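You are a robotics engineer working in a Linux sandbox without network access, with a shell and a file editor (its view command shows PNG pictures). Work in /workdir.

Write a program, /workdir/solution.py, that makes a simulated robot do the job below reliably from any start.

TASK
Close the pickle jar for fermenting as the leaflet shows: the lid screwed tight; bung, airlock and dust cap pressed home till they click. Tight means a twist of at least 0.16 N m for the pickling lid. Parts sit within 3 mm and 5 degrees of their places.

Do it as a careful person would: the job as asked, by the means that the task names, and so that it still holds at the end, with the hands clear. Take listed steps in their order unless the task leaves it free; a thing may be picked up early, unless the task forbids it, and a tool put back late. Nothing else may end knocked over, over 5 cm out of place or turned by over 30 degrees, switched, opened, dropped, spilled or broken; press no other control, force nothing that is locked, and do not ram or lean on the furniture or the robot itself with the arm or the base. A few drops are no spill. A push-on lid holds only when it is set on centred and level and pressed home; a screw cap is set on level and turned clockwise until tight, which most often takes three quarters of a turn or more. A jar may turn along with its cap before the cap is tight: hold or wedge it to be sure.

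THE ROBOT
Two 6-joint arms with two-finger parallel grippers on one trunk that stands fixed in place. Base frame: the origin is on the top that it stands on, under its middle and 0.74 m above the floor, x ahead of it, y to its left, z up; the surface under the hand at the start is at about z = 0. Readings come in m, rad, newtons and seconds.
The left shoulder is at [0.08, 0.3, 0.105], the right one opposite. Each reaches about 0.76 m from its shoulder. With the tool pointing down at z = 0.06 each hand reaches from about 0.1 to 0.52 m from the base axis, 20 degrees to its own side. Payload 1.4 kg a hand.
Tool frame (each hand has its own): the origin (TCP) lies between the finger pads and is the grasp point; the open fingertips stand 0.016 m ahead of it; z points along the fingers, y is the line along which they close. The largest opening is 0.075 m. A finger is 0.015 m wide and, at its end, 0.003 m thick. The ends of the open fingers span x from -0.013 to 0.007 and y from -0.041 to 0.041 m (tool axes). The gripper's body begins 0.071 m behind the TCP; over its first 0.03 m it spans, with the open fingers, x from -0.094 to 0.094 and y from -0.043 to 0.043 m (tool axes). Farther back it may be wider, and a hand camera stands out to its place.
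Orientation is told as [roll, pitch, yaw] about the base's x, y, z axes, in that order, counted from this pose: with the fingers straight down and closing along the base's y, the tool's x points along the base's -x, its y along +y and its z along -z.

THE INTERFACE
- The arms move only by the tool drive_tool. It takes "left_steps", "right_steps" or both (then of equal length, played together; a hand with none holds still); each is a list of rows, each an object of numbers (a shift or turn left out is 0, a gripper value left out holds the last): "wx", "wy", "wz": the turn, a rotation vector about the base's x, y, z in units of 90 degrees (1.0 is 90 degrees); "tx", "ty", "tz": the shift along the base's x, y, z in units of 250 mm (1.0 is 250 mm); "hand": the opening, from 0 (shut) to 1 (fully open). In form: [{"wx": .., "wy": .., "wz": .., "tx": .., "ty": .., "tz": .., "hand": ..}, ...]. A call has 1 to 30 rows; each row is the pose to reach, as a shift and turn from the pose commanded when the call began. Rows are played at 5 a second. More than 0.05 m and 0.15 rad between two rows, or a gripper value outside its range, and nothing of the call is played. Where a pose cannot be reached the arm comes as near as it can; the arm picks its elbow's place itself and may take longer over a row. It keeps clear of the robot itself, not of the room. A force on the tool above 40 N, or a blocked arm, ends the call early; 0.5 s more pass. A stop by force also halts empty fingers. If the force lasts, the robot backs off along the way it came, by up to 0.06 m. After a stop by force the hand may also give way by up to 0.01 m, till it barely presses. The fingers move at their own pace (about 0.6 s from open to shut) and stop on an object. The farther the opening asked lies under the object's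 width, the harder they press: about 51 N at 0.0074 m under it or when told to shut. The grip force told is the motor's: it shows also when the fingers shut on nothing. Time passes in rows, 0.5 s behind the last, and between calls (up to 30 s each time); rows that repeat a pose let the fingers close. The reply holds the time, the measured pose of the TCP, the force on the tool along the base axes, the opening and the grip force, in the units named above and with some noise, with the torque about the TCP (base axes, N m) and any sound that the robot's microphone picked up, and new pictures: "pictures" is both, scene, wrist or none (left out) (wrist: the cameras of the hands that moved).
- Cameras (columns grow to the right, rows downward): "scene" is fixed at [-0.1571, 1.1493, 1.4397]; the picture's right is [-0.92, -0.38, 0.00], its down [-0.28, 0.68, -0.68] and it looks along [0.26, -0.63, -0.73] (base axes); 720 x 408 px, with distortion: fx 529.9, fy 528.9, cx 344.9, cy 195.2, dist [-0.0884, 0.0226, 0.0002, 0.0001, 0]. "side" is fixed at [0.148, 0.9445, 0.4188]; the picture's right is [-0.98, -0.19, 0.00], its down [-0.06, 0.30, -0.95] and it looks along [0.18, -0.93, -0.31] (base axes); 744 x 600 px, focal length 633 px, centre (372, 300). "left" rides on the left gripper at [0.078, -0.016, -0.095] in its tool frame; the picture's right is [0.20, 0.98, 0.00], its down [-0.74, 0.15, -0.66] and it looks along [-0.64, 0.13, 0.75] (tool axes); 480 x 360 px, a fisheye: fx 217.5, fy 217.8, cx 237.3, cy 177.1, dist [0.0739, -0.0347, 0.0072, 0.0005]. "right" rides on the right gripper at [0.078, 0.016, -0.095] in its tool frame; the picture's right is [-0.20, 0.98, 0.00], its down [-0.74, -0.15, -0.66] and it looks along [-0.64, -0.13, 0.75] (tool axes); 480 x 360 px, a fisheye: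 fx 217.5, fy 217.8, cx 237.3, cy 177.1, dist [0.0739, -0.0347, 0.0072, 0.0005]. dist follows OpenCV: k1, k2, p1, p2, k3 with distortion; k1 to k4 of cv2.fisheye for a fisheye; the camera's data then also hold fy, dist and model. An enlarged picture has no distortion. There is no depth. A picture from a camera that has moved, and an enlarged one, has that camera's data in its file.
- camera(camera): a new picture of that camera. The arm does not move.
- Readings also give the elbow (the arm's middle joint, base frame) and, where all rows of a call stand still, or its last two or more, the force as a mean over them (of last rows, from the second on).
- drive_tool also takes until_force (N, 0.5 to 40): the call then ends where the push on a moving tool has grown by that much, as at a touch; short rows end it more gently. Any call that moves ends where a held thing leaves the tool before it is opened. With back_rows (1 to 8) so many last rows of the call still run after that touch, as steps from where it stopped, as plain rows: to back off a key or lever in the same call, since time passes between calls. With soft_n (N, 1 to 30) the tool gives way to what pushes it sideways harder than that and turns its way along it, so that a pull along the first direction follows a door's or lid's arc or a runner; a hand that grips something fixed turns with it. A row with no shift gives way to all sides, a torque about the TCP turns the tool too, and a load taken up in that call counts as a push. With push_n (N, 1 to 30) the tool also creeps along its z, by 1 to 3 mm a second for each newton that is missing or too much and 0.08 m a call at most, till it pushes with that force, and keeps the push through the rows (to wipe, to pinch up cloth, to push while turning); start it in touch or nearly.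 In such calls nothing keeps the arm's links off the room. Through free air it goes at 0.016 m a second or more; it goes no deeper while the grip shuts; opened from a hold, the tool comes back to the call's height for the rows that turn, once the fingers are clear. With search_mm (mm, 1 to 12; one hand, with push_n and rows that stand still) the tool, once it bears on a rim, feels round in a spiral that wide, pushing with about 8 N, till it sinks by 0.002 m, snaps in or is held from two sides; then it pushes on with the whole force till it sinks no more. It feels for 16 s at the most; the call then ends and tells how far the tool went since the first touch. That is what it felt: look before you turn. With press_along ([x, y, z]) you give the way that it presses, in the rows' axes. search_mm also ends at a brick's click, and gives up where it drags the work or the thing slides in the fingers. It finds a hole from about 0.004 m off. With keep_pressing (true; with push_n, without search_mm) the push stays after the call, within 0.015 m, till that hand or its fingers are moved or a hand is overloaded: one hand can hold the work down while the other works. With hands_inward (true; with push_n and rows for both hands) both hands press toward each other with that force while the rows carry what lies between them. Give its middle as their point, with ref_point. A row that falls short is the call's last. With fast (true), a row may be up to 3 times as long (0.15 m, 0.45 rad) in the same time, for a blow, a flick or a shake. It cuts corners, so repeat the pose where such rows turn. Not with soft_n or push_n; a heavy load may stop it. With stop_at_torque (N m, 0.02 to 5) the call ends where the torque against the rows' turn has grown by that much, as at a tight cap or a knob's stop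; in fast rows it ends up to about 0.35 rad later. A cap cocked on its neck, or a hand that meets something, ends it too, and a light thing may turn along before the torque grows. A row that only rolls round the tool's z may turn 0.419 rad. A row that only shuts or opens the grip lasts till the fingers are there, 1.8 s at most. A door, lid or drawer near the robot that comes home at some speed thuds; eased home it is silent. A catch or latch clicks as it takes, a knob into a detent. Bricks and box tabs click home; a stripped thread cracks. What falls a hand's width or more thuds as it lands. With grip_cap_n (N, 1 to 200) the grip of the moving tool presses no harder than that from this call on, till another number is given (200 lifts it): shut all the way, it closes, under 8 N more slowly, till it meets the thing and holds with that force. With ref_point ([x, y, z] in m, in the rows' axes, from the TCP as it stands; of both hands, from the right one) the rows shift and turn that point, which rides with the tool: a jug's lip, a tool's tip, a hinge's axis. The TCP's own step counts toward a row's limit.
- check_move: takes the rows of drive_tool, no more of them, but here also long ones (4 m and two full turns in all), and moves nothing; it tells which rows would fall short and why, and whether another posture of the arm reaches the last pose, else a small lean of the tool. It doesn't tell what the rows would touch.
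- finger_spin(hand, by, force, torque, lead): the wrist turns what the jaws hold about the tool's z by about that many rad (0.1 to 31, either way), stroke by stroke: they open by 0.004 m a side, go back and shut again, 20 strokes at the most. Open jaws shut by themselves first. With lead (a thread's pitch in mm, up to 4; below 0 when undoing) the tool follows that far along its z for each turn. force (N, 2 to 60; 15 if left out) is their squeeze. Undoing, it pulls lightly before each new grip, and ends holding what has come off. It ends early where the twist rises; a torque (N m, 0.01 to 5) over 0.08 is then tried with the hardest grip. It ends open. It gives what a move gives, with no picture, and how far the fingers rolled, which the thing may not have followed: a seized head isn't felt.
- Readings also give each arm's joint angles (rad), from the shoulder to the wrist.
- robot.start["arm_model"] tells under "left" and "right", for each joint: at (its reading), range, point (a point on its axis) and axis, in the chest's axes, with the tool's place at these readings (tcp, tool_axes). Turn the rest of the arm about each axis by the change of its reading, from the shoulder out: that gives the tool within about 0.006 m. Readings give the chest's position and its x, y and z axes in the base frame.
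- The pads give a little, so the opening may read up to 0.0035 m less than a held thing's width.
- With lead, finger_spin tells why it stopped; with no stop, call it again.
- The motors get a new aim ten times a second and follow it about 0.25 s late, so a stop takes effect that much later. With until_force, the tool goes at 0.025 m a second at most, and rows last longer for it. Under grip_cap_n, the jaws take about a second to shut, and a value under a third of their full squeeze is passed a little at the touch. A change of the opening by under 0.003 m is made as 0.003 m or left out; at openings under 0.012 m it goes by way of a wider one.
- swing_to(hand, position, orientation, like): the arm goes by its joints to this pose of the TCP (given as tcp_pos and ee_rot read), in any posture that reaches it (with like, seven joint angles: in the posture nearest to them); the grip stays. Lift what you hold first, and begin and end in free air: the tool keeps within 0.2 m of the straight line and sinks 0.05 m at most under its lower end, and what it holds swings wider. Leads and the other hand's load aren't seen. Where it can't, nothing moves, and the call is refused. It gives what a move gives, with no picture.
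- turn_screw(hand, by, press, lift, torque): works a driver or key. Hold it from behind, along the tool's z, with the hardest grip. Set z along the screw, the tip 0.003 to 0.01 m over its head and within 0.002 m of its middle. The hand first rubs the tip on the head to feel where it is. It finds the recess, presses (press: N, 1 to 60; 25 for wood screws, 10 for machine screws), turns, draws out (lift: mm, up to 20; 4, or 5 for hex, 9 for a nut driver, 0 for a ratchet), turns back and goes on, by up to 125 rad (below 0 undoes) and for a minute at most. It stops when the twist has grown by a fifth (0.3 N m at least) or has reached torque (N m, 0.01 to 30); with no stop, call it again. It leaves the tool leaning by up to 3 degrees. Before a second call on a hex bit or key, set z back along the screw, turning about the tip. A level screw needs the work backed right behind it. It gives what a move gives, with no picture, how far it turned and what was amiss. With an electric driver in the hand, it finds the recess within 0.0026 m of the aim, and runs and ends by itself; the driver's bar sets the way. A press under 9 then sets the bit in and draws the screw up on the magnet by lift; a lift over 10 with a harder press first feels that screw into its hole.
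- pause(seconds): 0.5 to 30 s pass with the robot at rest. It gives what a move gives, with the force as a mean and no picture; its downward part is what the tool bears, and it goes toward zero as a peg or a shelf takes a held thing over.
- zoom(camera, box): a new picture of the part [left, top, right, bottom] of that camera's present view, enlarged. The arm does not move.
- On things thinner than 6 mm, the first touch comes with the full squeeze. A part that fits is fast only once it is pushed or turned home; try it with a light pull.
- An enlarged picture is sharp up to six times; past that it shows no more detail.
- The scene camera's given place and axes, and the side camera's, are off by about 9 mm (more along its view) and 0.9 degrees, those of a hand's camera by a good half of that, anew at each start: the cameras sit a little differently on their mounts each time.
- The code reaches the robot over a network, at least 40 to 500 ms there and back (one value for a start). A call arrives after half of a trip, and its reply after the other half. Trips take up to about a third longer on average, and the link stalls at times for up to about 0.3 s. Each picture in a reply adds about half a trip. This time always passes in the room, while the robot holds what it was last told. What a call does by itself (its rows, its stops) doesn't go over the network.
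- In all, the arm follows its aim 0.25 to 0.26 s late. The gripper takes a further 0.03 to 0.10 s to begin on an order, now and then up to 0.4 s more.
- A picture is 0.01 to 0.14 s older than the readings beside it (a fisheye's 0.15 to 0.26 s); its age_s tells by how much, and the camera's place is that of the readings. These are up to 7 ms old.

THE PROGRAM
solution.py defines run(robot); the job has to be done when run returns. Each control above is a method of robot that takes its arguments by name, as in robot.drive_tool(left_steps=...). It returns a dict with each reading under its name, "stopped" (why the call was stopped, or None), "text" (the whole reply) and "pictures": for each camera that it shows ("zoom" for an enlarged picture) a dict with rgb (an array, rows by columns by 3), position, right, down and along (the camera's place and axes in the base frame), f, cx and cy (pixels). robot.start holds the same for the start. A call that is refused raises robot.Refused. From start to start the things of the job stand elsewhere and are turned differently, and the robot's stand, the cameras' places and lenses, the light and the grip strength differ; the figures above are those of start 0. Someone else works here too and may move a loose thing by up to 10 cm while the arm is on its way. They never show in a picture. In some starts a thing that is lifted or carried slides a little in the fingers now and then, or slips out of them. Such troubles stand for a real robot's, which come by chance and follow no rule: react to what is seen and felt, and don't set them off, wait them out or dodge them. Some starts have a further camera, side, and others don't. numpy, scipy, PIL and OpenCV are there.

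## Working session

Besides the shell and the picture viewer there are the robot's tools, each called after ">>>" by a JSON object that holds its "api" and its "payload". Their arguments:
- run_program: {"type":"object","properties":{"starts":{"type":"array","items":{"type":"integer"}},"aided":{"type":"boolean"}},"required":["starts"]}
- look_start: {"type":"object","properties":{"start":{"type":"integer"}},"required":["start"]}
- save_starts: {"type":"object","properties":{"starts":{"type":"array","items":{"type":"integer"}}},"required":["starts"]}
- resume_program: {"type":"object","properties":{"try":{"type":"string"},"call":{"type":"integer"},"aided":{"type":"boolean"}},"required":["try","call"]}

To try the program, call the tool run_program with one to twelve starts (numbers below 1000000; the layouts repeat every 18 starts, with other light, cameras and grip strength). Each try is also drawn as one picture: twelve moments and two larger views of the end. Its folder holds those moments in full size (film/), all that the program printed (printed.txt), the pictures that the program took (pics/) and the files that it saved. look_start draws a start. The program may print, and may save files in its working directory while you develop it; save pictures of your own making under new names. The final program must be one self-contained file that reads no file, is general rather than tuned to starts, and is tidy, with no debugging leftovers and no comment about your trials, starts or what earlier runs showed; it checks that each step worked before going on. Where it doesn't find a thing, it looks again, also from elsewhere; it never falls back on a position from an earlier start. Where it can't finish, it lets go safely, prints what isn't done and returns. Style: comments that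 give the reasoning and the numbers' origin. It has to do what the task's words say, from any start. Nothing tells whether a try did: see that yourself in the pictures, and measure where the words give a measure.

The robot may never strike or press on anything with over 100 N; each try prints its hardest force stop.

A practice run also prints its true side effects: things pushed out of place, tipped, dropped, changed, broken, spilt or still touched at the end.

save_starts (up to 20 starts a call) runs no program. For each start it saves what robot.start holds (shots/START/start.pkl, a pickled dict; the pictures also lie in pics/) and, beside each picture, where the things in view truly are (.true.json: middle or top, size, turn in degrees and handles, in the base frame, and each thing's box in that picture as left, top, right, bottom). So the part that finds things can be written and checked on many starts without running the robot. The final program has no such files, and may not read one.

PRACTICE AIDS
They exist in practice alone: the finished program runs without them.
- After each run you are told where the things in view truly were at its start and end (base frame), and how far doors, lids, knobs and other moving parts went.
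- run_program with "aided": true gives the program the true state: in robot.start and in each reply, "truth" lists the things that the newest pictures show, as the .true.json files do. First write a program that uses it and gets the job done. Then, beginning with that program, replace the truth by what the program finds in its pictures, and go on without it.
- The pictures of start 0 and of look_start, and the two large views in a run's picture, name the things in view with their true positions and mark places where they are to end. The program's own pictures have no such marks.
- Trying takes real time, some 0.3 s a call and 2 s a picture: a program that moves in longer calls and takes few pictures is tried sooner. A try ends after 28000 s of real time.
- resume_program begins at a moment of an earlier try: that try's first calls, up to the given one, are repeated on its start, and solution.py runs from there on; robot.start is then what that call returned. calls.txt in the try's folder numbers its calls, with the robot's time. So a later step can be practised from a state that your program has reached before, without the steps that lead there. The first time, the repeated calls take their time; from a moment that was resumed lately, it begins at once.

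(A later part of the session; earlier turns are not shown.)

```bash
cd /workdir && cat src/a_kin.py src/b_room.py src/c_see.py
```

```text
import itertools
import re

import cv2
import numpy as np
from scipy import ndimage
from scipy.spatial import ConvexHull
from scipy.spatial.transform import Rotation

MM = 1e-3
DEG = np.pi / 180
UP = np.array([0.0, 0.0, 1.0])
HANDS = ("left", "right")


# --------------------------------------------------------------------------------------
# Geometry and arm kinematics
# --------------------------------------------------------------------------------------

def unit(v):
    return v / np.maximum(np.linalg.norm(v, axis=-1, keepdims=True), 1e-12)


def rot_x(a):
    c, s = np.cos(a), np.sin(a)
    return np.array([[1, 0, 0], [0, c, -s], [0, s, c]])


def rot_y(a):
    c, s = np.cos(a), np.sin(a)
    return np.array([[c, 0, s], [0, 1, 0], [-s, 0, c]])


def rot_z(a):
    c, s = np.cos(a), np.sin(a)
    return np.array([[c, -s, 0], [s, c, 0], [0, 0, 1]])


def rot_of(rotvec):
    return Rotation.from_rotvec(rotvec).as_matrix()


def rotvec_of(matrix):
    return Rotation.from_matrix(matrix).as_rotvec()


def angle_between(a, b):
    return np.arctan2(np.linalg.norm(np.cross(a, b)), np.dot(a, b))


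def rot_between(a, b):
    """The smallest rotation that takes direction a to direction b."""
    axis = np.cross(a, b)
    if np.linalg.norm(axis) < 1e-9:
        axis = np.cross(a, [1.0, 0.3, 0.0])
    return rot_of(unit(axis) * angle_between(a, b))


class Pose:
    """A rigid frame: origin p, axes as the columns of R."""

    def __init__(self, p, R):
        self.p, self.R = np.array(p, float), np.array(R, float)

    def out(self, local):
        return np.asarray(local) @ self.R.T + self.p

    def local(self, outer):
        return (np.asarray(outer) - self.p) @ self.R

    def __matmul__(self, other):
        return Pose(self.out(other.p), self.R @ other.R)

    def inverse(self):
        return Pose(-self.p @ self.R, self.R.T)

    def shifted(self, by):
        return Pose(self.p + by, self.R)

    def turned(self, R, about):
        return Pose(about + R @ (self.p - about), R @ self.R)

    @property
    def axis(self):
        return self.R[:, 2]

    @property
    def tilt(self):
        return angle_between(self.axis, UP)


TOOL_DOWN = np.diag([-1.0, 1.0, -1.0])


def tool_axes(heading, lean):
    """Fingers leaning out from straight down towards `heading`, closing along a level line."""
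    return rot_z(heading) @ rot_y(-lean) @ TOOL_DOWN


def heading_of(axes):
    return np.arctan2(-axes[0, 1], axes[1, 1])


def lean_of(axes):
    return np.arctan2(-axes[2, 0], -axes[2, 2])


class Kinematics:
    """Closed-form model of one arm. The link lengths are those of robot.start["arm_model"]."""

    SHOULDER_OUT, UPPER, FORE, WRIST = 0.02, 0.264, np.array([0.245, 0.0, 0.06]), 0.074
    TCP = np.array([0.044, 0.0, 0.1663])    # from where the last two axes cross, in tool axes

    def __init__(self, model, chest):
        self.base = np.array([*model["point"][0][:2], chest[2]])
        self.sense = np.sign(model["axis"][0][2])       # the two arms are mirror images
        self.limits = np.delete(np.array(model["range"]), 2, axis=0)    # joint 3 is a dummy

    def links(self, q):
        """Shoulder, elbow, the wrist's frame and the tool's frame."""
        R = rot_z(self.sense * q[0])
        shoulder = self.base + self.SHOULDER_OUT * R[:, 0]
        R = R @ rot_y(q[1])
        elbow = shoulder + self.UPPER * R[:, 2]
        R = R @ rot_y(q[2] - np.pi / 2)
        wrist = Pose(elbow + R @ self.FORE, R @ rot_y(q[3] - np.pi / 2))
        R = wrist.R @ rot_x(self.sense * (np.pi / 2 - q[4])) @ rot_z(-self.sense * q[5]) @ TOOL_DOWN
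        return shoulder, elbow, wrist, Pose(wrist.p - self.WRIST * wrist.axis + R @ self.TCP, R)

    def tool(self, q):
        return self.links(q)[3]

    def jacobian(self, q):
        """How the tool shifts and turns with each joint."""
        here, moved = self.tool(q), [self.tool(q + 1e-5 * e) for e in np.eye(6)]
        return np.column_stack([np.r_[pose.p - here.p, rotvec_of(pose.R @ here.R.T)] for pose in moved]) / 1e-5

    def joints(self, pose):
        """Joint angles for a tool pose, whatever their limits; out of reach, the elbow is straight."""
        centre = pose.out(-self.TCP) - self.base
        bearing = np.arctan2(centre[1], centre[0])
        R = rot_z(-bearing) @ pose.R
        pitch = np.arctan2(R[0, 2], R[2, 2]) % (2 * np.pi)
        side = np.arcsin(np.clip(R[1, 2], -1, 1))
        rest = (rot_y(pitch - np.pi) @ rot_x(side)).T @ R @ TOOL_DOWN
        out = np.hypot(*centre[:2]) - self.SHOULDER_OUT - self.WRIST * np.sin(pitch)
        high = centre[2] - self.WRIST * np.cos(pitch)
        fore = np.linalg.norm(self.FORE)
        cos_bend = (out ** 2 + high ** 2 - self.UPPER ** 2 - fore ** 2) / (2 * self.UPPER * fore)
        cos_bend = np.clip(cos_bend, -1, 1)
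        bend = np.arccos(cos_bend)
        shoulder = np.arctan2(out, high) - np.arctan2(fore * np.sin(bend), self.UPPER + fore * cos_bend)
        elbow = bend + np.arctan2(self.FORE[2], self.FORE[0])
        return np.array([self.sense * bearing, shoulder, elbow, pitch - shoulder - elbow,
                         np.pi / 2 - self.sense * side, -self.sense * np.arctan2(rest[1, 0], rest[0, 0])])

    def spare(self, q):
        """Distance to the nearest joint limit; a straight elbow (0.24 rad) counts as one."""
        return min((q - self.limits[:, 0]).min(), (self.limits[:, 1] - q).min(), (q[2] - 0.5) / 2)
# --------------------------------------------------------------------------------------
# Clearance: the robot as spheres, the things on the table as cylinders and wedges
# --------------------------------------------------------------------------------------

def sphere_chain(a, b, radius, count):
    return np.c_[np.linspace(a, b, count), np.full(count, radius)]


# Measured on enlarged pictures of the hand: x, y, z and radius in mm, in tool axes.
# A finger is a triangular plate; its y counts outward from its pad.
FINGER_SPHERES = MM * np.array([
    [4, 2, 12, 4], [-2, 2, 12, 4], [3, 3, 3, 5], [-10, 2, 4, 5], [2, 4, -8, 6], [-20, 3, -6, 6],
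    [0, 6, -21, 8], [-16, 6, -22, 9], [-34, 4, -20, 8], [-3, 9, -38, 12], [-25, 9, -40, 12],
    [-50, 7, -36, 11], [-72, 7, -44, 11], [-95, 7, -49, 11], [-5, 11, -54, 13], [-32, 11, -54, 13]])
PALM_SPHERES = MM * np.array(
    [[x, y, -78, 20] for x in (-10, -42, -74) for y in (-27, 0, 27)]
    + [[-44, 0, z, 35] for z in (-110, -140, -175)])
CAMERA_SPHERES = MM * np.array([[90, 18, -109, 23], [58, 13, -112, 11], [36, 10, -114, 11], [12, 7, -116, 11]])
# The camera mast stands between the shoulders and leans backwards.
MAST_SPHERES = np.vstack([sphere_chain([0, 0, 0.0], [0, 0, 0.07], 0.052, 3),
                          sphere_chain([-0.01, 0, 0.11], [-0.16, 0, 0.5], 0.035, 10)])


def hand_spheres(side, opening):
    fingers = FINGER_SPHERES + [0, opening / 2, 0, 0]
    camera = CAMERA_SPHERES * [1, 1 if side == "right" else -1, 1, 1]
    return np.vstack([fingers, fingers * [1, -1, 1, 1], PALM_SPHERES, camera])


def sphere_gaps(a, b):
    """For each sphere of a, its gap to the nearest of b."""
    return (np.linalg.norm(a[:, None, :3] - b[None, :, :3], axis=2) - b[:, 3]).min(axis=1) - a[:, 3]


def beyond(a, b):
    """The signed distance from a square corner, given those from its two faces."""
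    return np.hypot(np.maximum(a, 0), np.maximum(b, 0)) + np.minimum(np.maximum(a, b), 0)


class Post:
    """An upright thing on the table: all within `radius` of a rectangle with these half sides."""

    def __init__(self, xy, radius, height, half=(0.0, 0.0)):
        self.xy, self.radius, self.height, self.half = np.array(xy[:2], float), radius, height, half

    def distance(self, points):
        out = beyond(*(np.abs(points[:, :2] - self.xy) - self.half).T) - self.radius
        return beyond(out, points[:, 2] - self.height)


class Leaflet:
    """The leaflet: a 420 mm wide board that leans back on a stand, 193 mm deep and 265 mm high."""

    HALF_WIDTH, DEPTH, HEIGHT, SETBACK = 0.21, 0.193, 0.265, 0.15

    def __init__(self, foot_xy, heading):
        self.frame = Pose([*foot_xy, 0.0], rot_z(heading))     # middle of the front edge, x backwards

    def distance(self, points):
        x, y, z = self.frame.local(points).T
        front = (z * self.SETBACK - x * self.HEIGHT) / np.hypot(self.SETBACK, self.HEIGHT)
        across = np.max([front, x - self.DEPTH, z - self.HEIGHT], axis=0)
        return beyond(across, np.abs(y) - self.HALF_WIDTH)
# --------------------------------------------------------------------------------------
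# Pictures
# --------------------------------------------------------------------------------------

class View:
    """One picture with its lens. Points are given in the camera's axes (right, down, along)."""

    def __init__(self, picture, table=None):
        self.rgb = picture["rgb"].astype(np.float32)
        self.size = np.array(self.rgb.shape[1::-1])
        axes = np.column_stack([picture["right"], picture["down"], picture["along"]])
        self.told = Pose(picture["position"], rot_of(rotvec_of(axes)))
        self.focal = np.array([picture["f"], picture.get("fy", picture["f"])])
        self.centre = np.array([picture["cx"], picture["cy"]]) - 0.5    # told from the pixel's corner
        self.model, self.dist = picture.get("model"), picture.get("dist")
        self.smooth = cv2.GaussianBlur(self.rgb, (0, 0), 0.7)
        self.table = table_colour(self.smooth) if table is None else table

    def _radius(self, angle):
        """Distance from the centre, in focal lengths, of a ray `angle` off the axis."""
        if self.model == "fisheye":
            return angle * np.polyval([*self.dist[3::-1], 1], angle ** 2)
        r = np.tan(np.minimum(angle, 1.5))
        if self.model is None:
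            return r
        return r * np.polyval([self.dist[1], self.dist[0], 1], np.minimum(r, 1.3) ** 2)

    def project(self, points):
        off = np.maximum(np.linalg.norm(points[..., :2], axis=-1, keepdims=True), 1e-9)
        return points[..., :2] / off * self._radius(np.arctan2(off, points[..., 2:])) * self.focal + self.centre

    def rays(self, pixels):
        flat = (np.asarray(pixels, float) - self.centre) / self.focal
        angles = np.linspace(0, 1.45, 3000)
        angle = np.interp(np.linalg.norm(flat, axis=-1, keepdims=True), self._radius(angles), angles)
        return np.concatenate([unit(flat) * np.sin(angle), np.cos(angle)], axis=-1)

    def shows(self, pixels, margin=0):
        inside = np.all((pixels >= margin) & (pixels <= self.size - 1 - margin), axis=-1)
        if self.model == "fisheye":     # its corners are black
            inside &= np.linalg.norm(pixels - self.centre, axis=-1) < 0.495 * self.size[0] - margin
        return inside


def sample(image, pixels):
    pixels = pixels.astype(np.float32)
    return cv2.remap(image, pixels[..., 0], pixels[..., 1], cv2.INTER_LINEAR, borderMode=cv2.BORDER_REPLICATE)


def tint(rgb):
    """Log of red and of blue over green: light and shade cancel, and a colour cast only shifts it."""
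    log = np.log(rgb + 6.0)     # the 6 keeps the grain in dark pixels small
    return log[..., ::2] - log[..., 1:2]


def table_colour(rgb):
    """The commonest pinkish colour. All others are judged against it, which takes out the camera's cast."""
    colours = rgb[::3, ::3].reshape(-1, 3)
    colours = colours[colours.mean(axis=1) > 60]
    tints, centre = tint(colours), np.array([0.21, -0.06])
    for width in (0.1, 0.07, 0.05, 0.04, 0.04):
        off = np.linalg.norm(tints - centre, axis=1)
        near = off <= max(width, np.percentile(off, 1))
        centre = tints[near].mean(axis=0)
    return np.percentile(colours[near], 60, axis=0)


# --------------------------------------------------------------------------------------
# Models: the edges that a thing shows to a camera
# --------------------------------------------------------------------------------------

RIM, CREASE, LINE = 0, 1, 2     # against the background; within the outline; a bright thin line


class Edges:
    """Sample points on a model's edges, with their direction and the side that is outward."""

    def __init__(self, points, along, outward, kind, label):
        self.points, self.along, self.outward = points, along, outward
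        self.kind = np.broadcast_to(kind, len(points))
        self.label = np.broadcast_to(label, len(points))

    def _fields(self):
        return self.points, self.along, self.outward, self.kind, self.label

    def __getitem__(self, which):
        return Edges(*(field[which] for field in self._fields()))

    def placed(self, pose):
        return Edges(pose.out(self.points), self.along @ pose.R.T, self.outward @ pose.R.T, self.kind, self.label)

    @staticmethod
    def line(a, b, outward, kind, label, spacing):
        count = int(np.linalg.norm(b - a) / spacing + 0.8)
        points = a + (b - a) * ((np.arange(count) + 0.5) / max(count, 1))[:, None]
        return Edges(points, np.tile(unit(b - a), (count, 1)), np.tile(outward, (count, 1)), kind, label)

    @staticmethod
    def joined(many):
        return Edges(*map(np.concatenate, zip(*(edges._fields() for edges in many))))


class Lathe:
    """A round part. Its profile (radius, height in mm) runs outward below, up outside, inward on top."""

    def __init__(self, name, profile):
        self.name = name
        self.profile = MM * np.array(profile, float)
        self.radius, self.height = self.profile.max(axis=0)
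        self.middle = UP * self.height / 2

    def outline(self, pose, count=8):
        """Points all over the part: every corner of its profile at `count` bearings."""
        turn = np.linspace(0, 2 * np.pi, count + 1)
        ring = np.c_[np.cos(turn), np.sin(turn), 0 * turn]
        return pose.out(self.profile[:, None, :1] * ring + self.profile[:, None, 1:] * UP)

    def span(self, pose):
        """The heights of its lowest and its highest point."""
        heights = self.outline(pose, 24)[..., 2]
        return heights.min(), heights.max()

    def spheres(self, pose):
        points = self.outline(pose)[[1, len(self.profile) // 2, -3]].reshape(-1, 3)
        return np.c_[points, np.full(len(points), 4 * MM)]

    def hits(self, points, directions):
        """Signed distances along rays to the surface, nan where a face is missed."""
        (r0, z0), (dr, dz) = self.profile.T, (np.roll(self.profile, -1, axis=0) - self.profile).T
        flat = np.abs(dz) < 1e-7
        slope = dr / np.where(flat, 1, dz)
        pz, vz = points[:, 2:], directions[:, 2:]
        pp, pv, vv = ((u[:, :2] * v[:, :2]).sum(axis=1, keepdims=True)
                      for u, v in ((points, points), (points, directions), (directions, directions)))
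        cone = r0 + (pz - z0) * slope
        a, b, c = vv - (vz * slope) ** 2, pv - cone * vz * slope, pp - cone ** 2
        with np.errstate(all="ignore"):
            root = np.sqrt(b * b - a * c)
            on_cone = np.stack([(-b - root) / a, (-b + root) / a])
            share = (pz + on_cone * vz - z0) / dz
            on_cone[~((share >= 0) & (share <= 1)) | flat] = np.nan
            on_flat = (z0 - pz) / vz
            share = (np.sqrt(pp + 2 * pv * on_flat + vv * on_flat ** 2) - r0) / dr
            on_flat[~((share >= 0) & (share <= 1) & flat)] = np.nan
        return np.hstack([*on_cone, on_flat])

    def hides(self, points, eye):
        return (self.hits(points, unit(eye - points)) > 0).any(axis=1)

    def edges(self, eye):
        spacing = max(self.radius, self.height / 2) / 14
        run = np.roll(self.profile, -1, axis=0) - self.profile
        normals = unit(run[:, ::-1] * [1, -1])
        bearing, reach = np.arctan2(eye[1], eye[0]), np.hypot(*eye[:2])

        def around(turn, rz):
            return np.c_[rz[..., 0] * np.cos(turn), rz[..., 0] * np.sin(turn), rz[..., 1] + 0 * turn]

        found = []
        for i, corner in enumerate(self.profile):
            if corner[0] > 0:       # the circle that this corner of the profile makes
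                turn = np.linspace(0, 2 * np.pi, max(12, int(2 * np.pi * corner[0] / spacing)), endpoint=False)
                points = around(turn, corner)
                before, after = (((eye - points) * around(turn, normals[k])).sum(axis=1) > 0 for k in (i - 1, i))
                circle = Edges(points, around(turn + np.pi / 2, np.array([1.0, 0])),
                               around(turn, unit(normals[i - 1] + normals[i])), CREASE, self.name)
                sharp = normals[i - 1] @ normals[i] < 0.8
                found.append(circle[(before != after) | (before & after & sharp)])
            n_r, n_z = normals[i]
            cosine = (n_r * corner[0] - n_z * (eye[2] - corner[1])) / (n_r * reach + 1e-12)
            count = int(np.linalg.norm(run[i]) / spacing + 0.3)
            if abs(cosine) < 1 and count and n_r > 0:       # the two lines where the face turns away
                rz = corner + run[i] * ((np.arange(count) + 0.5) / count)[:, None]
                for sign in (-1, 1):
                    turn = np.full(count, bearing + sign * np.arccos(cosine))
                    found.append(Edges(around(turn, rz), around(turn, unit(run[i])), around(turn, normals[i]),
                                       CREASE, self.name))
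        edges = Edges.joined(found)
        lifted = edges.points + 0.03 * MM * edges.outward       # so that a face doesn't hide its own edge
        hits = self.hits(lifted, unit(eye - lifted))
        edges.kind = np.where((hits < 0).any(axis=1), CREASE, RIM)
        return edges[~(hits > 0).any(axis=1)]


class Solid:
    """A convex thing with flat faces, given by its corners in mm."""

    def __init__(self, name, corners, spacing=2 * MM):
        self.name, self.spacing = name, spacing
        self.corners = MM * np.array(corners, float)
        self.middle = self.corners.mean(axis=0)
        hull = ConvexHull(self.corners)
        self.normals, self.levels = hull.equations[:, :3], hull.equations[:, 3]
        self.seams = [(face, other, *np.delete(hull.simplices[face], k))
                      for face, others in enumerate(hull.neighbors) for k, other in enumerate(others) if face < other]

    def hides(self, points, eye):
        outside = points @ self.normals.T + self.levels
        leaving = unit(eye - points) @ self.normals.T
        cross = -outside / np.where(leaving == 0, 1e-12, leaving)
        enters = np.where(leaving < 0, cross, 0).max(axis=1)
        return np.maximum(enters, 0) < np.where(leaving >= 0, cross, np.inf).min(axis=1)

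    def edges(self, eye):
        facing = self.normals @ eye + self.levels > 0
        return Edges.joined([Edges.line(self.corners[a], self.corners[b], unit(self.normals[f] + self.normals[g]),
                                        RIM, self.name, self.spacing)
                             for f, g, a, b in self.seams if facing[f] != facing[g]])


class Group:
    """Several models, each with its pose, that move as one and hide one another."""

    def __init__(self, members, middle):
        self.members, self.middle = members, np.array(middle, float)

    def hides(self, points, eye):
        return np.any([model.hides(pose.local(points), pose.local(eye)) for model, pose in self.members], axis=0)

    def edges(self, eye):
        found = []
        for i, (model, pose) in enumerate(self.members):
            edges = model.edges(pose.local(eye)).placed(pose)
            for other, place in self.members[:i] + self.members[i + 1:]:
                edges = edges[~other.hides(place.local(edges.points + 0.05 * MM * edges.outward), place.local(eye))]
            found.append(edges)
        return Edges.joined(found)
```

```bash
cd /workdir && cat src/d_fit.py src/f_spot.py
```

```text
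# Profiles measured on enlarged pictures of the parts, in the leaflet's order.
PARTS = {name: Lathe(name, profile) for name, profile in {
    "disc": [(0, 2), (36, 2), (36, 5), (7, 5), (7, 37.8), (5.6, 40), (0, 40)],
    "weight": [(7.7, 0), (21, 0), (21, 28), (9.2, 28), (7.7, 26.4)],
    "lid": [(43.5, 0), (46.7, 0), (46.7, 16), (45, 18), (23.7, 18), (23.7, 41), (22.5, 42), (14.4, 42),
            (13.4, 41), (13.4, 14), (43.5, 14)],
    "ring": [(25.7, 0), (29, 0), (29, 12), (25.7, 12)],
    "bung": [(5.1, 0), (10.9, 0), (12.8, 5), (12.8, 14), (16.5, 14), (16.5, 25), (15.5, 26), (6.5, 26), (5.1, 24.5)],
    "airlock": [(0, 0), (3.3, 0), (4.2, 3), (4.2, 21.5), (17.5, 21.5), (17.5, 76), (15.1, 76), (15.1, 25), (0, 25)],
    "bell": [(10, 0), (11.9, 0), (11.9, 32.8), (0, 32.8), (0, 31), (10, 31)],
    "cap": [(18.5, 0), (21.7, 0), (21.7, 12), (20.7, 13), (0, 13), (0, 10), (18.5, 10)],
}.items()}


ORIGIN = Pose(np.zeros(3), np.eye(3))


def box(*spans):
    return list(itertools.product(*spans))


def rounded_square(half, radius, z):
    return [(half - radius) * np.sqrt(2) * rot_z((corner + 45) * DEG)[:, 0] + radius * rot_z((corner + turn) * DEG)[:, 0]
            + z * UP for corner in range(0, 360, 90) for turn in range(0, 91, 15)]


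class Jar:
    """The square glass jar in its tray, with the brine, the label and the thread."""

    RIM_HEIGHT, NECK = 163 * MM, 41.25 * MM
    name, middle = "jar", UP * 0.13

    def __init__(self):
        turn = np.linspace(-80, 510, 130) * DEG
        out = np.c_[np.cos(turn), np.sin(turn), 0 * turn]
        rise = MM * (151.2 + 5 * turn / (2 * np.pi))
        self.thread = Edges(self.NECK * out + np.outer(rise, UP), np.cross(UP, out), out, LINE, "glass")
        self.rim = Edges(self.NECK * out + 162.8 * MM * UP, np.cross(UP, out), out, CREASE, "glass")[:79]
        self.glass = Solid("glass", rounded_square(45.9, 18.2, 40) + rounded_square(45.9, 18.2, 126.4)
                           + rounded_square(40, 40, 146.8), 3 * MM)
        self.brine = Solid("pickles", rounded_square(42.75, 15.75, 40) + rounded_square(42.75, 15.75, 119.2), 3 * MM)
        self.label = Solid("label", box((-46.3, -46.29), (-25.1, 25.1), (65.7, 100.3)), 4 * MM)
        self.tray = Solid("wood", box((-58.8, 58.8), (-58.8, 58.8), (0, 39.6)), 8 * MM)

    def hides(self, points, eye):
        return np.zeros(len(points), bool)

    def edges(self, eye):
        tray, brine, glass = (solid.edges(eye) for solid in (self.tray, self.brine, self.glass))
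        glass.kind = np.full(len(glass.points), CREASE)     # it has no colour of its own
        found = [self.thread, self.rim[self.rim.outward @ eye < 0], tray[~self.glass.hides(tray.points, eye)],
                 brine[brine.points[:, 2] > 0.05], glass[(glass.points[:, 2] > 0.05) & (glass.points[:, 2] < 0.145)]]
        return Edges.joined(found + [self.label.edges(eye)] * int(eye[0] < -0.06))


class Fingers(Group):
    """The two fingers in tool axes, each as two solids between three measured cross-sections (mm)."""

    TIP = [(7, 0, 15), (7, 2, 15), (6, 0, 16), (6, 2, 16), (-6.7, 0, 16), (-6.7, 2, 16)]
    KINK = [(8.3, 0.7, -13.1), (8.3, 6.3, -13.1), (-30.4, 0.7, -13.1), (-30.4, 2.7, -13.1)]
    ROOT = [(11.6, 3.7, -60), (11.6, 24.1, -60), (-71.7, 3.7, -60), (-71.7, 7.4, -60)]
    SOLIDS = [(sign, Solid("finger", np.multiply(corners, [1, sign, 1]), 1.5 * MM))
              for corners, sign in itertools.product((TIP + KINK, KINK + ROOT), (1, -1))]

    def __init__(self, opening):
        super().__init__([(solid, ORIGIN.shifted([0, sign * opening / 2, 0])) for sign, solid in self.SOLIDS], [0, 0, 0])

    def hides(self, points, eye):
        # With a margin, so that a finger's own edge is never taken for one just beside it.
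        return np.any([Group.hides(self, points + MM * np.array(by), eye)
                       for by in ([0.6, 0.9, 0.6], [0.6, -0.9, 0.6])], axis=0)

    def edges(self, eye):
        edges = super().edges(eye)
        return edges[(edges.points[:, 2] > -34 * MM) & (np.abs(edges.points[:, 2] - MM * self.KINK[0][2]) > 1e-6)]


# Colours as tints less the table's: a line from the lit to the shaded face, the distance from that
# line at which the likeness has fallen to a half, and the range of brightness (the table's is 1).
COLOURS = {
    "disc": ((-0.20, 0.00), (-0.12, -0.02), 0.05, (0.85, 9)),
    "weight": ((0.16, -0.12), (0.24, -0.40), 0.08, (0.1, 0.85)),
    "lid": ((-0.80, 0.50), (-0.24, 0.28), 0.15, (0.1, 9)),
    "ring": ((0.02, -1.10), (0.02, -0.70), 0.16, (0.25, 9)),
    "bung": ((0.55, -0.10), (0.85, -0.17), 0.2, (0.1, 9)),
    "airlock": ((-0.32, 0.10), (-0.15, 0.05), 0.05, (0.55, 1.35)),
    "bell": ((0.33, -0.42), (0.46, -0.80), 0.14, (0.3, 9)),
    "cap": ((-0.80, -0.35), (-0.36, -0.28), 0.15, (0.15, 9)),
    "wood": ((0.02, -0.30), (0.10, -0.50), 0.08, (0.3, 9)),
    "pickles": ((-0.19, -0.24), (-0.30, -0.45), 0.13, (0.15, 0.75)),
    "paper": ((-0.18, -0.01), (-0.15, -0.03), 0.06, (0.6, 9)),
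    "label": ((-0.16, -0.08), (-0.08, -0.16), 0.06, (0.7, 9)),
    "finger": ((-0.22, 0.04), (-0.05, 0.02), 0.25, (-9, 0.5)),
    "table": ((-0.01, 0.00), (0.02, 0.00), 0.07, (0.4, 9)),
}


def likeness(rgb, name, table):
    """From 0 to 1: how much each pixel looks like `name`, given the table's colour in this camera."""
    start, end, spread, (dark, bright) = COLOURS[name]
    run = np.subtract(end, start)
    off = tint(rgb) - tint(table) - start
    off = off - np.clip(off @ run / (run @ run), 0, 1)[..., None] * run
    level = rgb.mean(axis=-1) / table.mean()
    lit = np.clip(np.minimum(level - dark, bright - level) / 0.15 + 0.5, 0, 1)
    return (lit / (1 + ((off ** 2).sum(axis=-1) / spread ** 2) ** 2)).astype(np.float32)


# --------------------------------------------------------------------------------------
# Fitting a model to a picture
# --------------------------------------------------------------------------------------

def drawn(view, model, pose, screens=()):
    """The model's edges that show in the picture, with their pixels and outward normals there.

    `screens` are (model, pose) of other things that may stand in front; all poses are in camera axes.
    """
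    eye = np.zeros(3)
    edges = model.edges(pose.local(eye)).placed(pose)
    for thing, place in screens:
        edges = edges[~thing.hides(place.local(edges.points), place.local(eye))]
    edges = edges[view.shows(view.project(edges.points), 4) & (edges.points[:, 2] > 0.02)]
    pixels = view.project(edges.points)
    normals = unit(view.project(edges.points + 0.1 * MM * edges.along) - pixels)[:, ::-1] * [1, -1]
    outward = view.project(edges.points + 0.1 * MM * edges.outward) - pixels
    normals[(normals * outward).sum(axis=1) < 0] *= -1
    return edges, pixels, normals


def edge_offsets(view, edges, pixels, normals, reach):
    """How far out along its normal each edge lies in the picture (pixels), and how clear it is (0 to 1)."""
    pad = 8
    steps = np.arange(-2 * np.ceil(reach) - pad, 2 * np.ceil(reach) + pad + 1) / 2      # half pixels
    line = pixels[:, None] + normals[:, None] * steps[:, None]
    across = normals[:, None, ::-1] * [1, -1]
    colour = sum(sample(view.smooth, line + shift * across) for shift in (-2, -1, 0, 1, 2)) / 5

    def shifted(values, by):
        return values[:, pad + by:values.shape[1] - pad + by]

    contrast = np.linalg.norm(shifted(colour, 2) - shifted(colour, -2), axis=2)
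    worth = np.ones_like(contrast)
    thin = edges.kind == LINE
    if thin.any():      # bright in blue over 2 mm, and darker for 1 mm on both sides
        per_mm = np.linalg.norm(view.project(edges.points[thin] + [MM, 0, 0]) - pixels[thin], axis=1)
        sideways = (np.maximum(per_mm, 1.5)[:, None] * normals[thin])[:, None]
        blue = [sample(view.smooth[..., 2], line[thin, pad:-pad] + k * sideways) for k in np.arange(-1.75, 2, 0.5)]
        before, band, after = np.mean(blue[:2], axis=0), np.mean(blue[2:6], axis=0), np.mean(blue[6:], axis=0)
        contrast[thin] = ndimage.gaussian_filter1d(np.maximum(2 * band - before - after, 0), 1.5, axis=1)
        worth[thin] = np.clip((band - np.maximum(before, after)) / 4, 0, 1)
    for name in set(edges.label[edges.kind == RIM]):
        # An outline has the part's colour on its inner side only.
        rim = (edges.kind == RIM) & (edges.label == name)
        like = likeness(colour[rim], name, view.table)
        inner = np.maximum(shifted(like, -4), shifted(like, -8))
        worth[rim] = 0.15 + 0.85 * np.clip(inner - shifted(like, 5), 0, 1)
    offsets = steps[pad:-pad]
    score = contrast / (contrast + 15) * worth * np.exp(-0.5 * (offsets / reach) ** 2)
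    peak = (contrast[:, 1:-1] >= contrast[:, :-2]) & (contrast[:, 1:-1] > contrast[:, 2:])
    best = 1 + np.argmax(score[:, 1:-1] * peak, axis=1)
    rows = np.arange(len(pixels))
    left, top, right = (contrast[rows, best + k] for k in (-1, 0, 1))
    fine = 0.25 * np.clip((right - left) / np.maximum(2 * top - left - right, 1e-6), -1, 1)
    return offsets[best] + fine, np.clip((top - 3) / 10, 0, 1) * peak[rows, best - 1]   # grain makes up to 3


class Fit:
    """A model's pose in camera axes, the share of its edges that the picture bears out, and the doubt in its tilt."""

    def __init__(self, pose, support, count=0, wobble=1.0):
        self.pose, self.support, self.count, self.wobble = pose, support, count, wobble
        self.merit = support * count / (count + 30)     # a few edges agree too easily


def fit_edges(view, model, guess, screens=(), reach=12, shift=10 * MM, tilt=4 * DEG, spin=1e-4, start=None):
    """Gauss-Newton on the edge offsets. `shift`, `tilt` and `spin` tell how far off the guess may be."""
    pose = start or guess
    prior = np.diag(1 / np.array([shift, shift, shift, tilt, tilt, spin]) ** 2)
    for width in [*np.geomspace(max(reach, 2.5), 2.5, 7), 2.0, 2.0]:
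        edges, pixels, normals = drawn(view, model, pose, screens)
        if len(pixels) < 8:
            return Fit(guess, 0.0)
        offsets, clear = edge_offsets(view, edges, pixels, normals, width)
        if width > 5:       # in a wide search an inner edge is easily taken for its neighbour
            clear = clear * np.where(edges.kind == CREASE, 0.05, 1)
        middle = pose.out(model.middle)
        slope = np.stack([((view.project(edges.points + 1e-5 * e) - pixels) * normals).sum(axis=1) / 1e-5
                          for e in np.eye(3)], axis=1)
        jacobian = np.c_[slope, np.cross(edges.points - middle, slope) @ pose.R]
        strayed = np.r_[middle - guess.out(model.middle), rotvec_of(guess.R.T @ pose.R)]
        step, noise = np.zeros(6), max(0.4, width / 6)
        for tolerance in (width, width / 2, width / 3, width / 4, width / 4):
            weight = clear / (1 + ((offsets - jacobian @ step) / max(tolerance, 0.8)) ** 2) ** 2
            # Neighbouring samples err alike, so all together count as 30 at the most.
            weight = weight / noise ** 2 * min(1, 30 / max(weight.sum(), 1))
            information = jacobian.T @ (weight[:, None] * jacobian)
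            step = np.linalg.solve(information + prior, jacobian.T @ (weight * offsets) - prior @ strayed)
        pose = pose.turned(rot_of(pose.R @ step[3:]), middle).shifted(step[:3])
    agrees = (np.abs(offsets - jacobian @ step) < 1.0) * clear
    return Fit(pose, agrees.mean(), len(pixels), np.sqrt(np.diag(np.linalg.inv(information + prior))[3:5].sum()))


def slide(view, model, guess, screens=(), within=15 * MM, depths=(0.9, 0.95, 1.0, 1.05, 1.1)):
    """Slides the outline across the picture and in depth, to where it best parts its colour from the rest."""
    middle = guess.out(model.middle)
    centre = view.project(middle)
    per_metre = np.linalg.norm(view.project(middle + [MM, 0, 0]) - centre) / MM
    stride = max(1.0, within * per_metre / 24)
    grid = np.arange(-24, 25) * stride
    shifts = np.stack(np.meshgrid(grid, grid), axis=-1).reshape(-1, 1, 2)
    shifts = shifts[np.linalg.norm(shifts[:, 0], axis=1) <= within * per_metre]
    maps, best = {}, (-np.inf, guess)
    for depth in depths:
        pose = guess.shifted(middle * (depth - 1))
        edges, pixels, normals = drawn(view, model, pose, screens)
        score, count = np.zeros(len(shifts)), 10
        for name in set(edges.label[edges.kind == RIM]):
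            if name not in maps:
                maps[name] = cv2.GaussianBlur(np.dstack([likeness(view.smooth, name, view.table), view.rgb]), (0, 0), 0.7 * stride)
            rim = (edges.kind == RIM) & (edges.label == name)
            at, gap = pixels[rim] + shifts, 1.5 * stride * normals[rim]
            change = sample(maps[name], at - gap) - sample(maps[name], at + gap)
            contrast = np.linalg.norm(change[..., 1:], axis=2)      # counts too, as a glossy face loses its colour
            score += (change[..., 0] + 1.5 * contrast / (contrast + 30)).sum(axis=1)
            count += rim.sum()
        if score.max() / count > best[0]:
            there = view.rays(centre + shifts[np.argmax(score), 0]) * np.linalg.norm(middle) * depth
            best = (score.max() / count, guess.shifted(there - middle))
    return best[1]


def find(view, model, guess, screens=(), within=15 * MM, tilt=5 * DEG, spin=1e-4):
    """Fits from many starts, as an edge may catch on its neighbour. The poorer the best so far, the longer it tries."""
    random = np.random.default_rng(0)
    depths = min(within / np.linalg.norm(guess.out(model.middle)), 0.16) * np.linspace(-1, 1, 7)
    best, in_vain = fit_edges(view, model, guess, screens, 10, within, tilt, spin), 0
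    for attempt in range(30):
        start = best.pose if attempt % 2 else guess
        turn = random.normal(size=3) * [tilt, tilt, spin] * 0.5 * (attempt > 0)
        start = start.turned(rot_of(start.R @ turn), start.out(model.middle))
        if attempt % 2:
            start = start.shifted(random.normal(size=3) * 2 * MM)
        else:
            start = slide(view, model, start, screens, within, 1 + depths)
        fit = fit_edges(view, model, guess, screens, random.choice([6, 10, 14]), within, tilt, spin, start)
        in_vain = 0 if fit.merit > best.merit + 0.02 else in_vain + 1
        best = max(best, fit, key=lambda fit: fit.merit)
        if in_vain >= np.interp(best.support, [0.55, 0.7, 0.85], [16, 5, 2]):
            break
    return best


def find_tumbled(view, part, guess, screens, within, up):
    """Also tries the part leaning, lying and upside down. `up` is the vertical in camera axes."""
    def evidence(fit):      # the outline may be the same either way up, so every further edge counts
        return fit.count * (2 * fit.support - 0.9)

    kept = find(view, part, guess, screens, within)
    level = rot_between(UP, up)
    axes = [level @ rot_z(heading * DEG) @ rot_y(tilt * DEG) @ UP
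            for tilt, step in ((0, 360), (30, 60), (90, 20), (130, 45), (180, 360)) for heading in range(0, 360, step)]
    fits = []
    for pose, axis in [(kept.pose, -kept.pose.axis), *((guess, axis) for axis in axes)]:
        start = pose.turned(rot_between(pose.axis, axis), pose.out(part.middle))
        start = slide(view, part, start, screens, max(within, 20 * MM))
        fits.append(fit_edges(view, part, start, screens, 14, within, 15 * DEG))
    fits = [find(view, part, fit.pose, screens, 8 * MM, 10 * DEG) for fit in sorted(fits, key=evidence)[-3:]]
    best = max(fits, key=evidence)
    return best if evidence(best) > 1.1 * evidence(kept) + 5 else kept
# --------------------------------------------------------------------------------------
# Spotting things in a wide picture
# --------------------------------------------------------------------------------------

# Round stand-ins for the square things, good enough to tell their blobs by.
SHAPES = {**PARTS,
          "jar": Lathe("pickles", [(0, 40), (50, 40), (50, 125), (0, 125)]),
          "block": Lathe("wood", [(0, 0), (47, 0), (47, 28), (0, 28)])}


def hull_of(pixels):
    hull = cv2.convexHull(pixels.reshape(-1, 2).astype(np.float32))
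    moments = cv2.moments(hull)
    return hull, moments["m00"], np.array([moments["m10"], moments["m01"]]) / max(moments["m00"], 1e-9)


def blobs(view, colour):
    """The patches of a colour, each as its hull, that hull's area and its centre."""
    mask = (likeness(view.smooth, colour, view.table) > 0.5).astype(np.uint8)
    mask = cv2.morphologyEx(mask, cv2.MORPH_CLOSE, np.ones((3, 3)))
    if colour != "ring":        # the blurred edges of other things make thin lines of almost any colour
        mask = cv2.morphologyEx(mask, cv2.MORPH_OPEN, np.ones((3, 3)))
    contours = cv2.findContours(mask, cv2.RETR_EXTERNAL, cv2.CHAIN_APPROX_NONE)[0]
    hulls = [hull_of(contour + 0.5 * np.array([[1, 0], [-1, 0], [0, 1], [0, -1]])) for contour in contours]
    return [hull for hull in hulls if hull[1] > 40]


def spot(view, camera, name):
    """Blobs that have a thing's colour, and its outline if it stood on the table: (score, pose), best first."""
    shape, found = SHAPES[name], []

    def looks_like(colour, pixels):
        return likeness(sample(view.smooth, pixels.reshape(-1, 1, 2)), colour, view.table).mean()

    for blob, area, centre in blobs(view, shape.name):
        pixel = centre
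        for _ in range(2):
            ray = camera.R @ view.rays(pixel)
            foot = camera.p + ray * (camera.p[2] - shape.middle[2]) / max(-ray[2], 0.05) - shape.middle
            outline, expected, middle = hull_of(view.project(camera.local(shape.outline(ORIGIN.shifted(foot), 16))))
            pixel = pixel + centre - middle
        if np.linalg.norm(foot - camera.p) > 0.75:
            continue
        common = cv2.intersectConvexConvex(blob, outline + np.float32(centre - middle))[0]
        if name == "jar":       # only the pickle jar has a tray's wall in front of it
            wall = [foot + 0.06 * rot_z(turn) @ unit(-ray * [1, 1, 0]) + 0.025 * UP for turn in np.linspace(-1, 1, 9)]
            setting = looks_like("wood", view.project(camera.local(wall)))
        else:                   # the leaflet's drawings have the right colours too, but paper around them
            setting = looks_like("table", blob + 5 * unit(blob - centre))
        score = common / (area + expected - common) * min(1, 0.3 + 1.4 * setting)
        found.append((score * (1 if view.shows(blob, 1).all() else 0.75), ORIGIN.shifted(foot)))
    return sorted(found, key=lambda blob: -blob[0])


def spot_leaflet(looks):
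    """Lays pictures, each with its camera's pose, flat on the table, and finds where the paper begins."""
    x, y = np.meshgrid(np.arange(0.2, 0.95, 0.005), np.arange(-1, 1, 0.005), indexing="ij")
    cells, total, weights = np.dstack([x, y, 0 * x]), 0, 1.0
    for view, camera in looks:
        points = camera.local(cells)
        pixels = view.project(points)
        paper, table, finger = (likeness(sample(view.smooth, pixels), name, view.table)
                                for name in ("paper", "table", "finger"))
        weight = view.shows(pixels) * (finger < 0.3) / (points ** 2).sum(axis=2) ** 2       # near views count most
        total, weights = total + weight * (paper - table), weights + weight
    patch = 0.005 * np.dstack([*np.mgrid[-55:56, -55:56], np.zeros((111, 111))])
    best = (0.3, None)
    for heading in np.arange(-40, 41, 2) * DEG:
        back, along, _ = np.moveaxis(patch @ rot_z(heading), 2, 0)
        strip = (np.abs(back) < 0.025) & (np.abs(along) < Leaflet.HALF_WIDTH + 0.05)
        template = strip * np.where((back > 0) & (np.abs(along) < Leaflet.HALF_WIDTH), 1.5, -1.0)
        match = cv2.filter2D(total / weights, -1, template / np.abs(template).sum())
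        if match.max() > best[0]:
            best = (match.max(), Leaflet(cells.reshape(-1, 3)[match.argmax(), :2], heading))
    note('leaflet', best[0], best[1] and best[1].frame.p)  #D
    return best[1]
```

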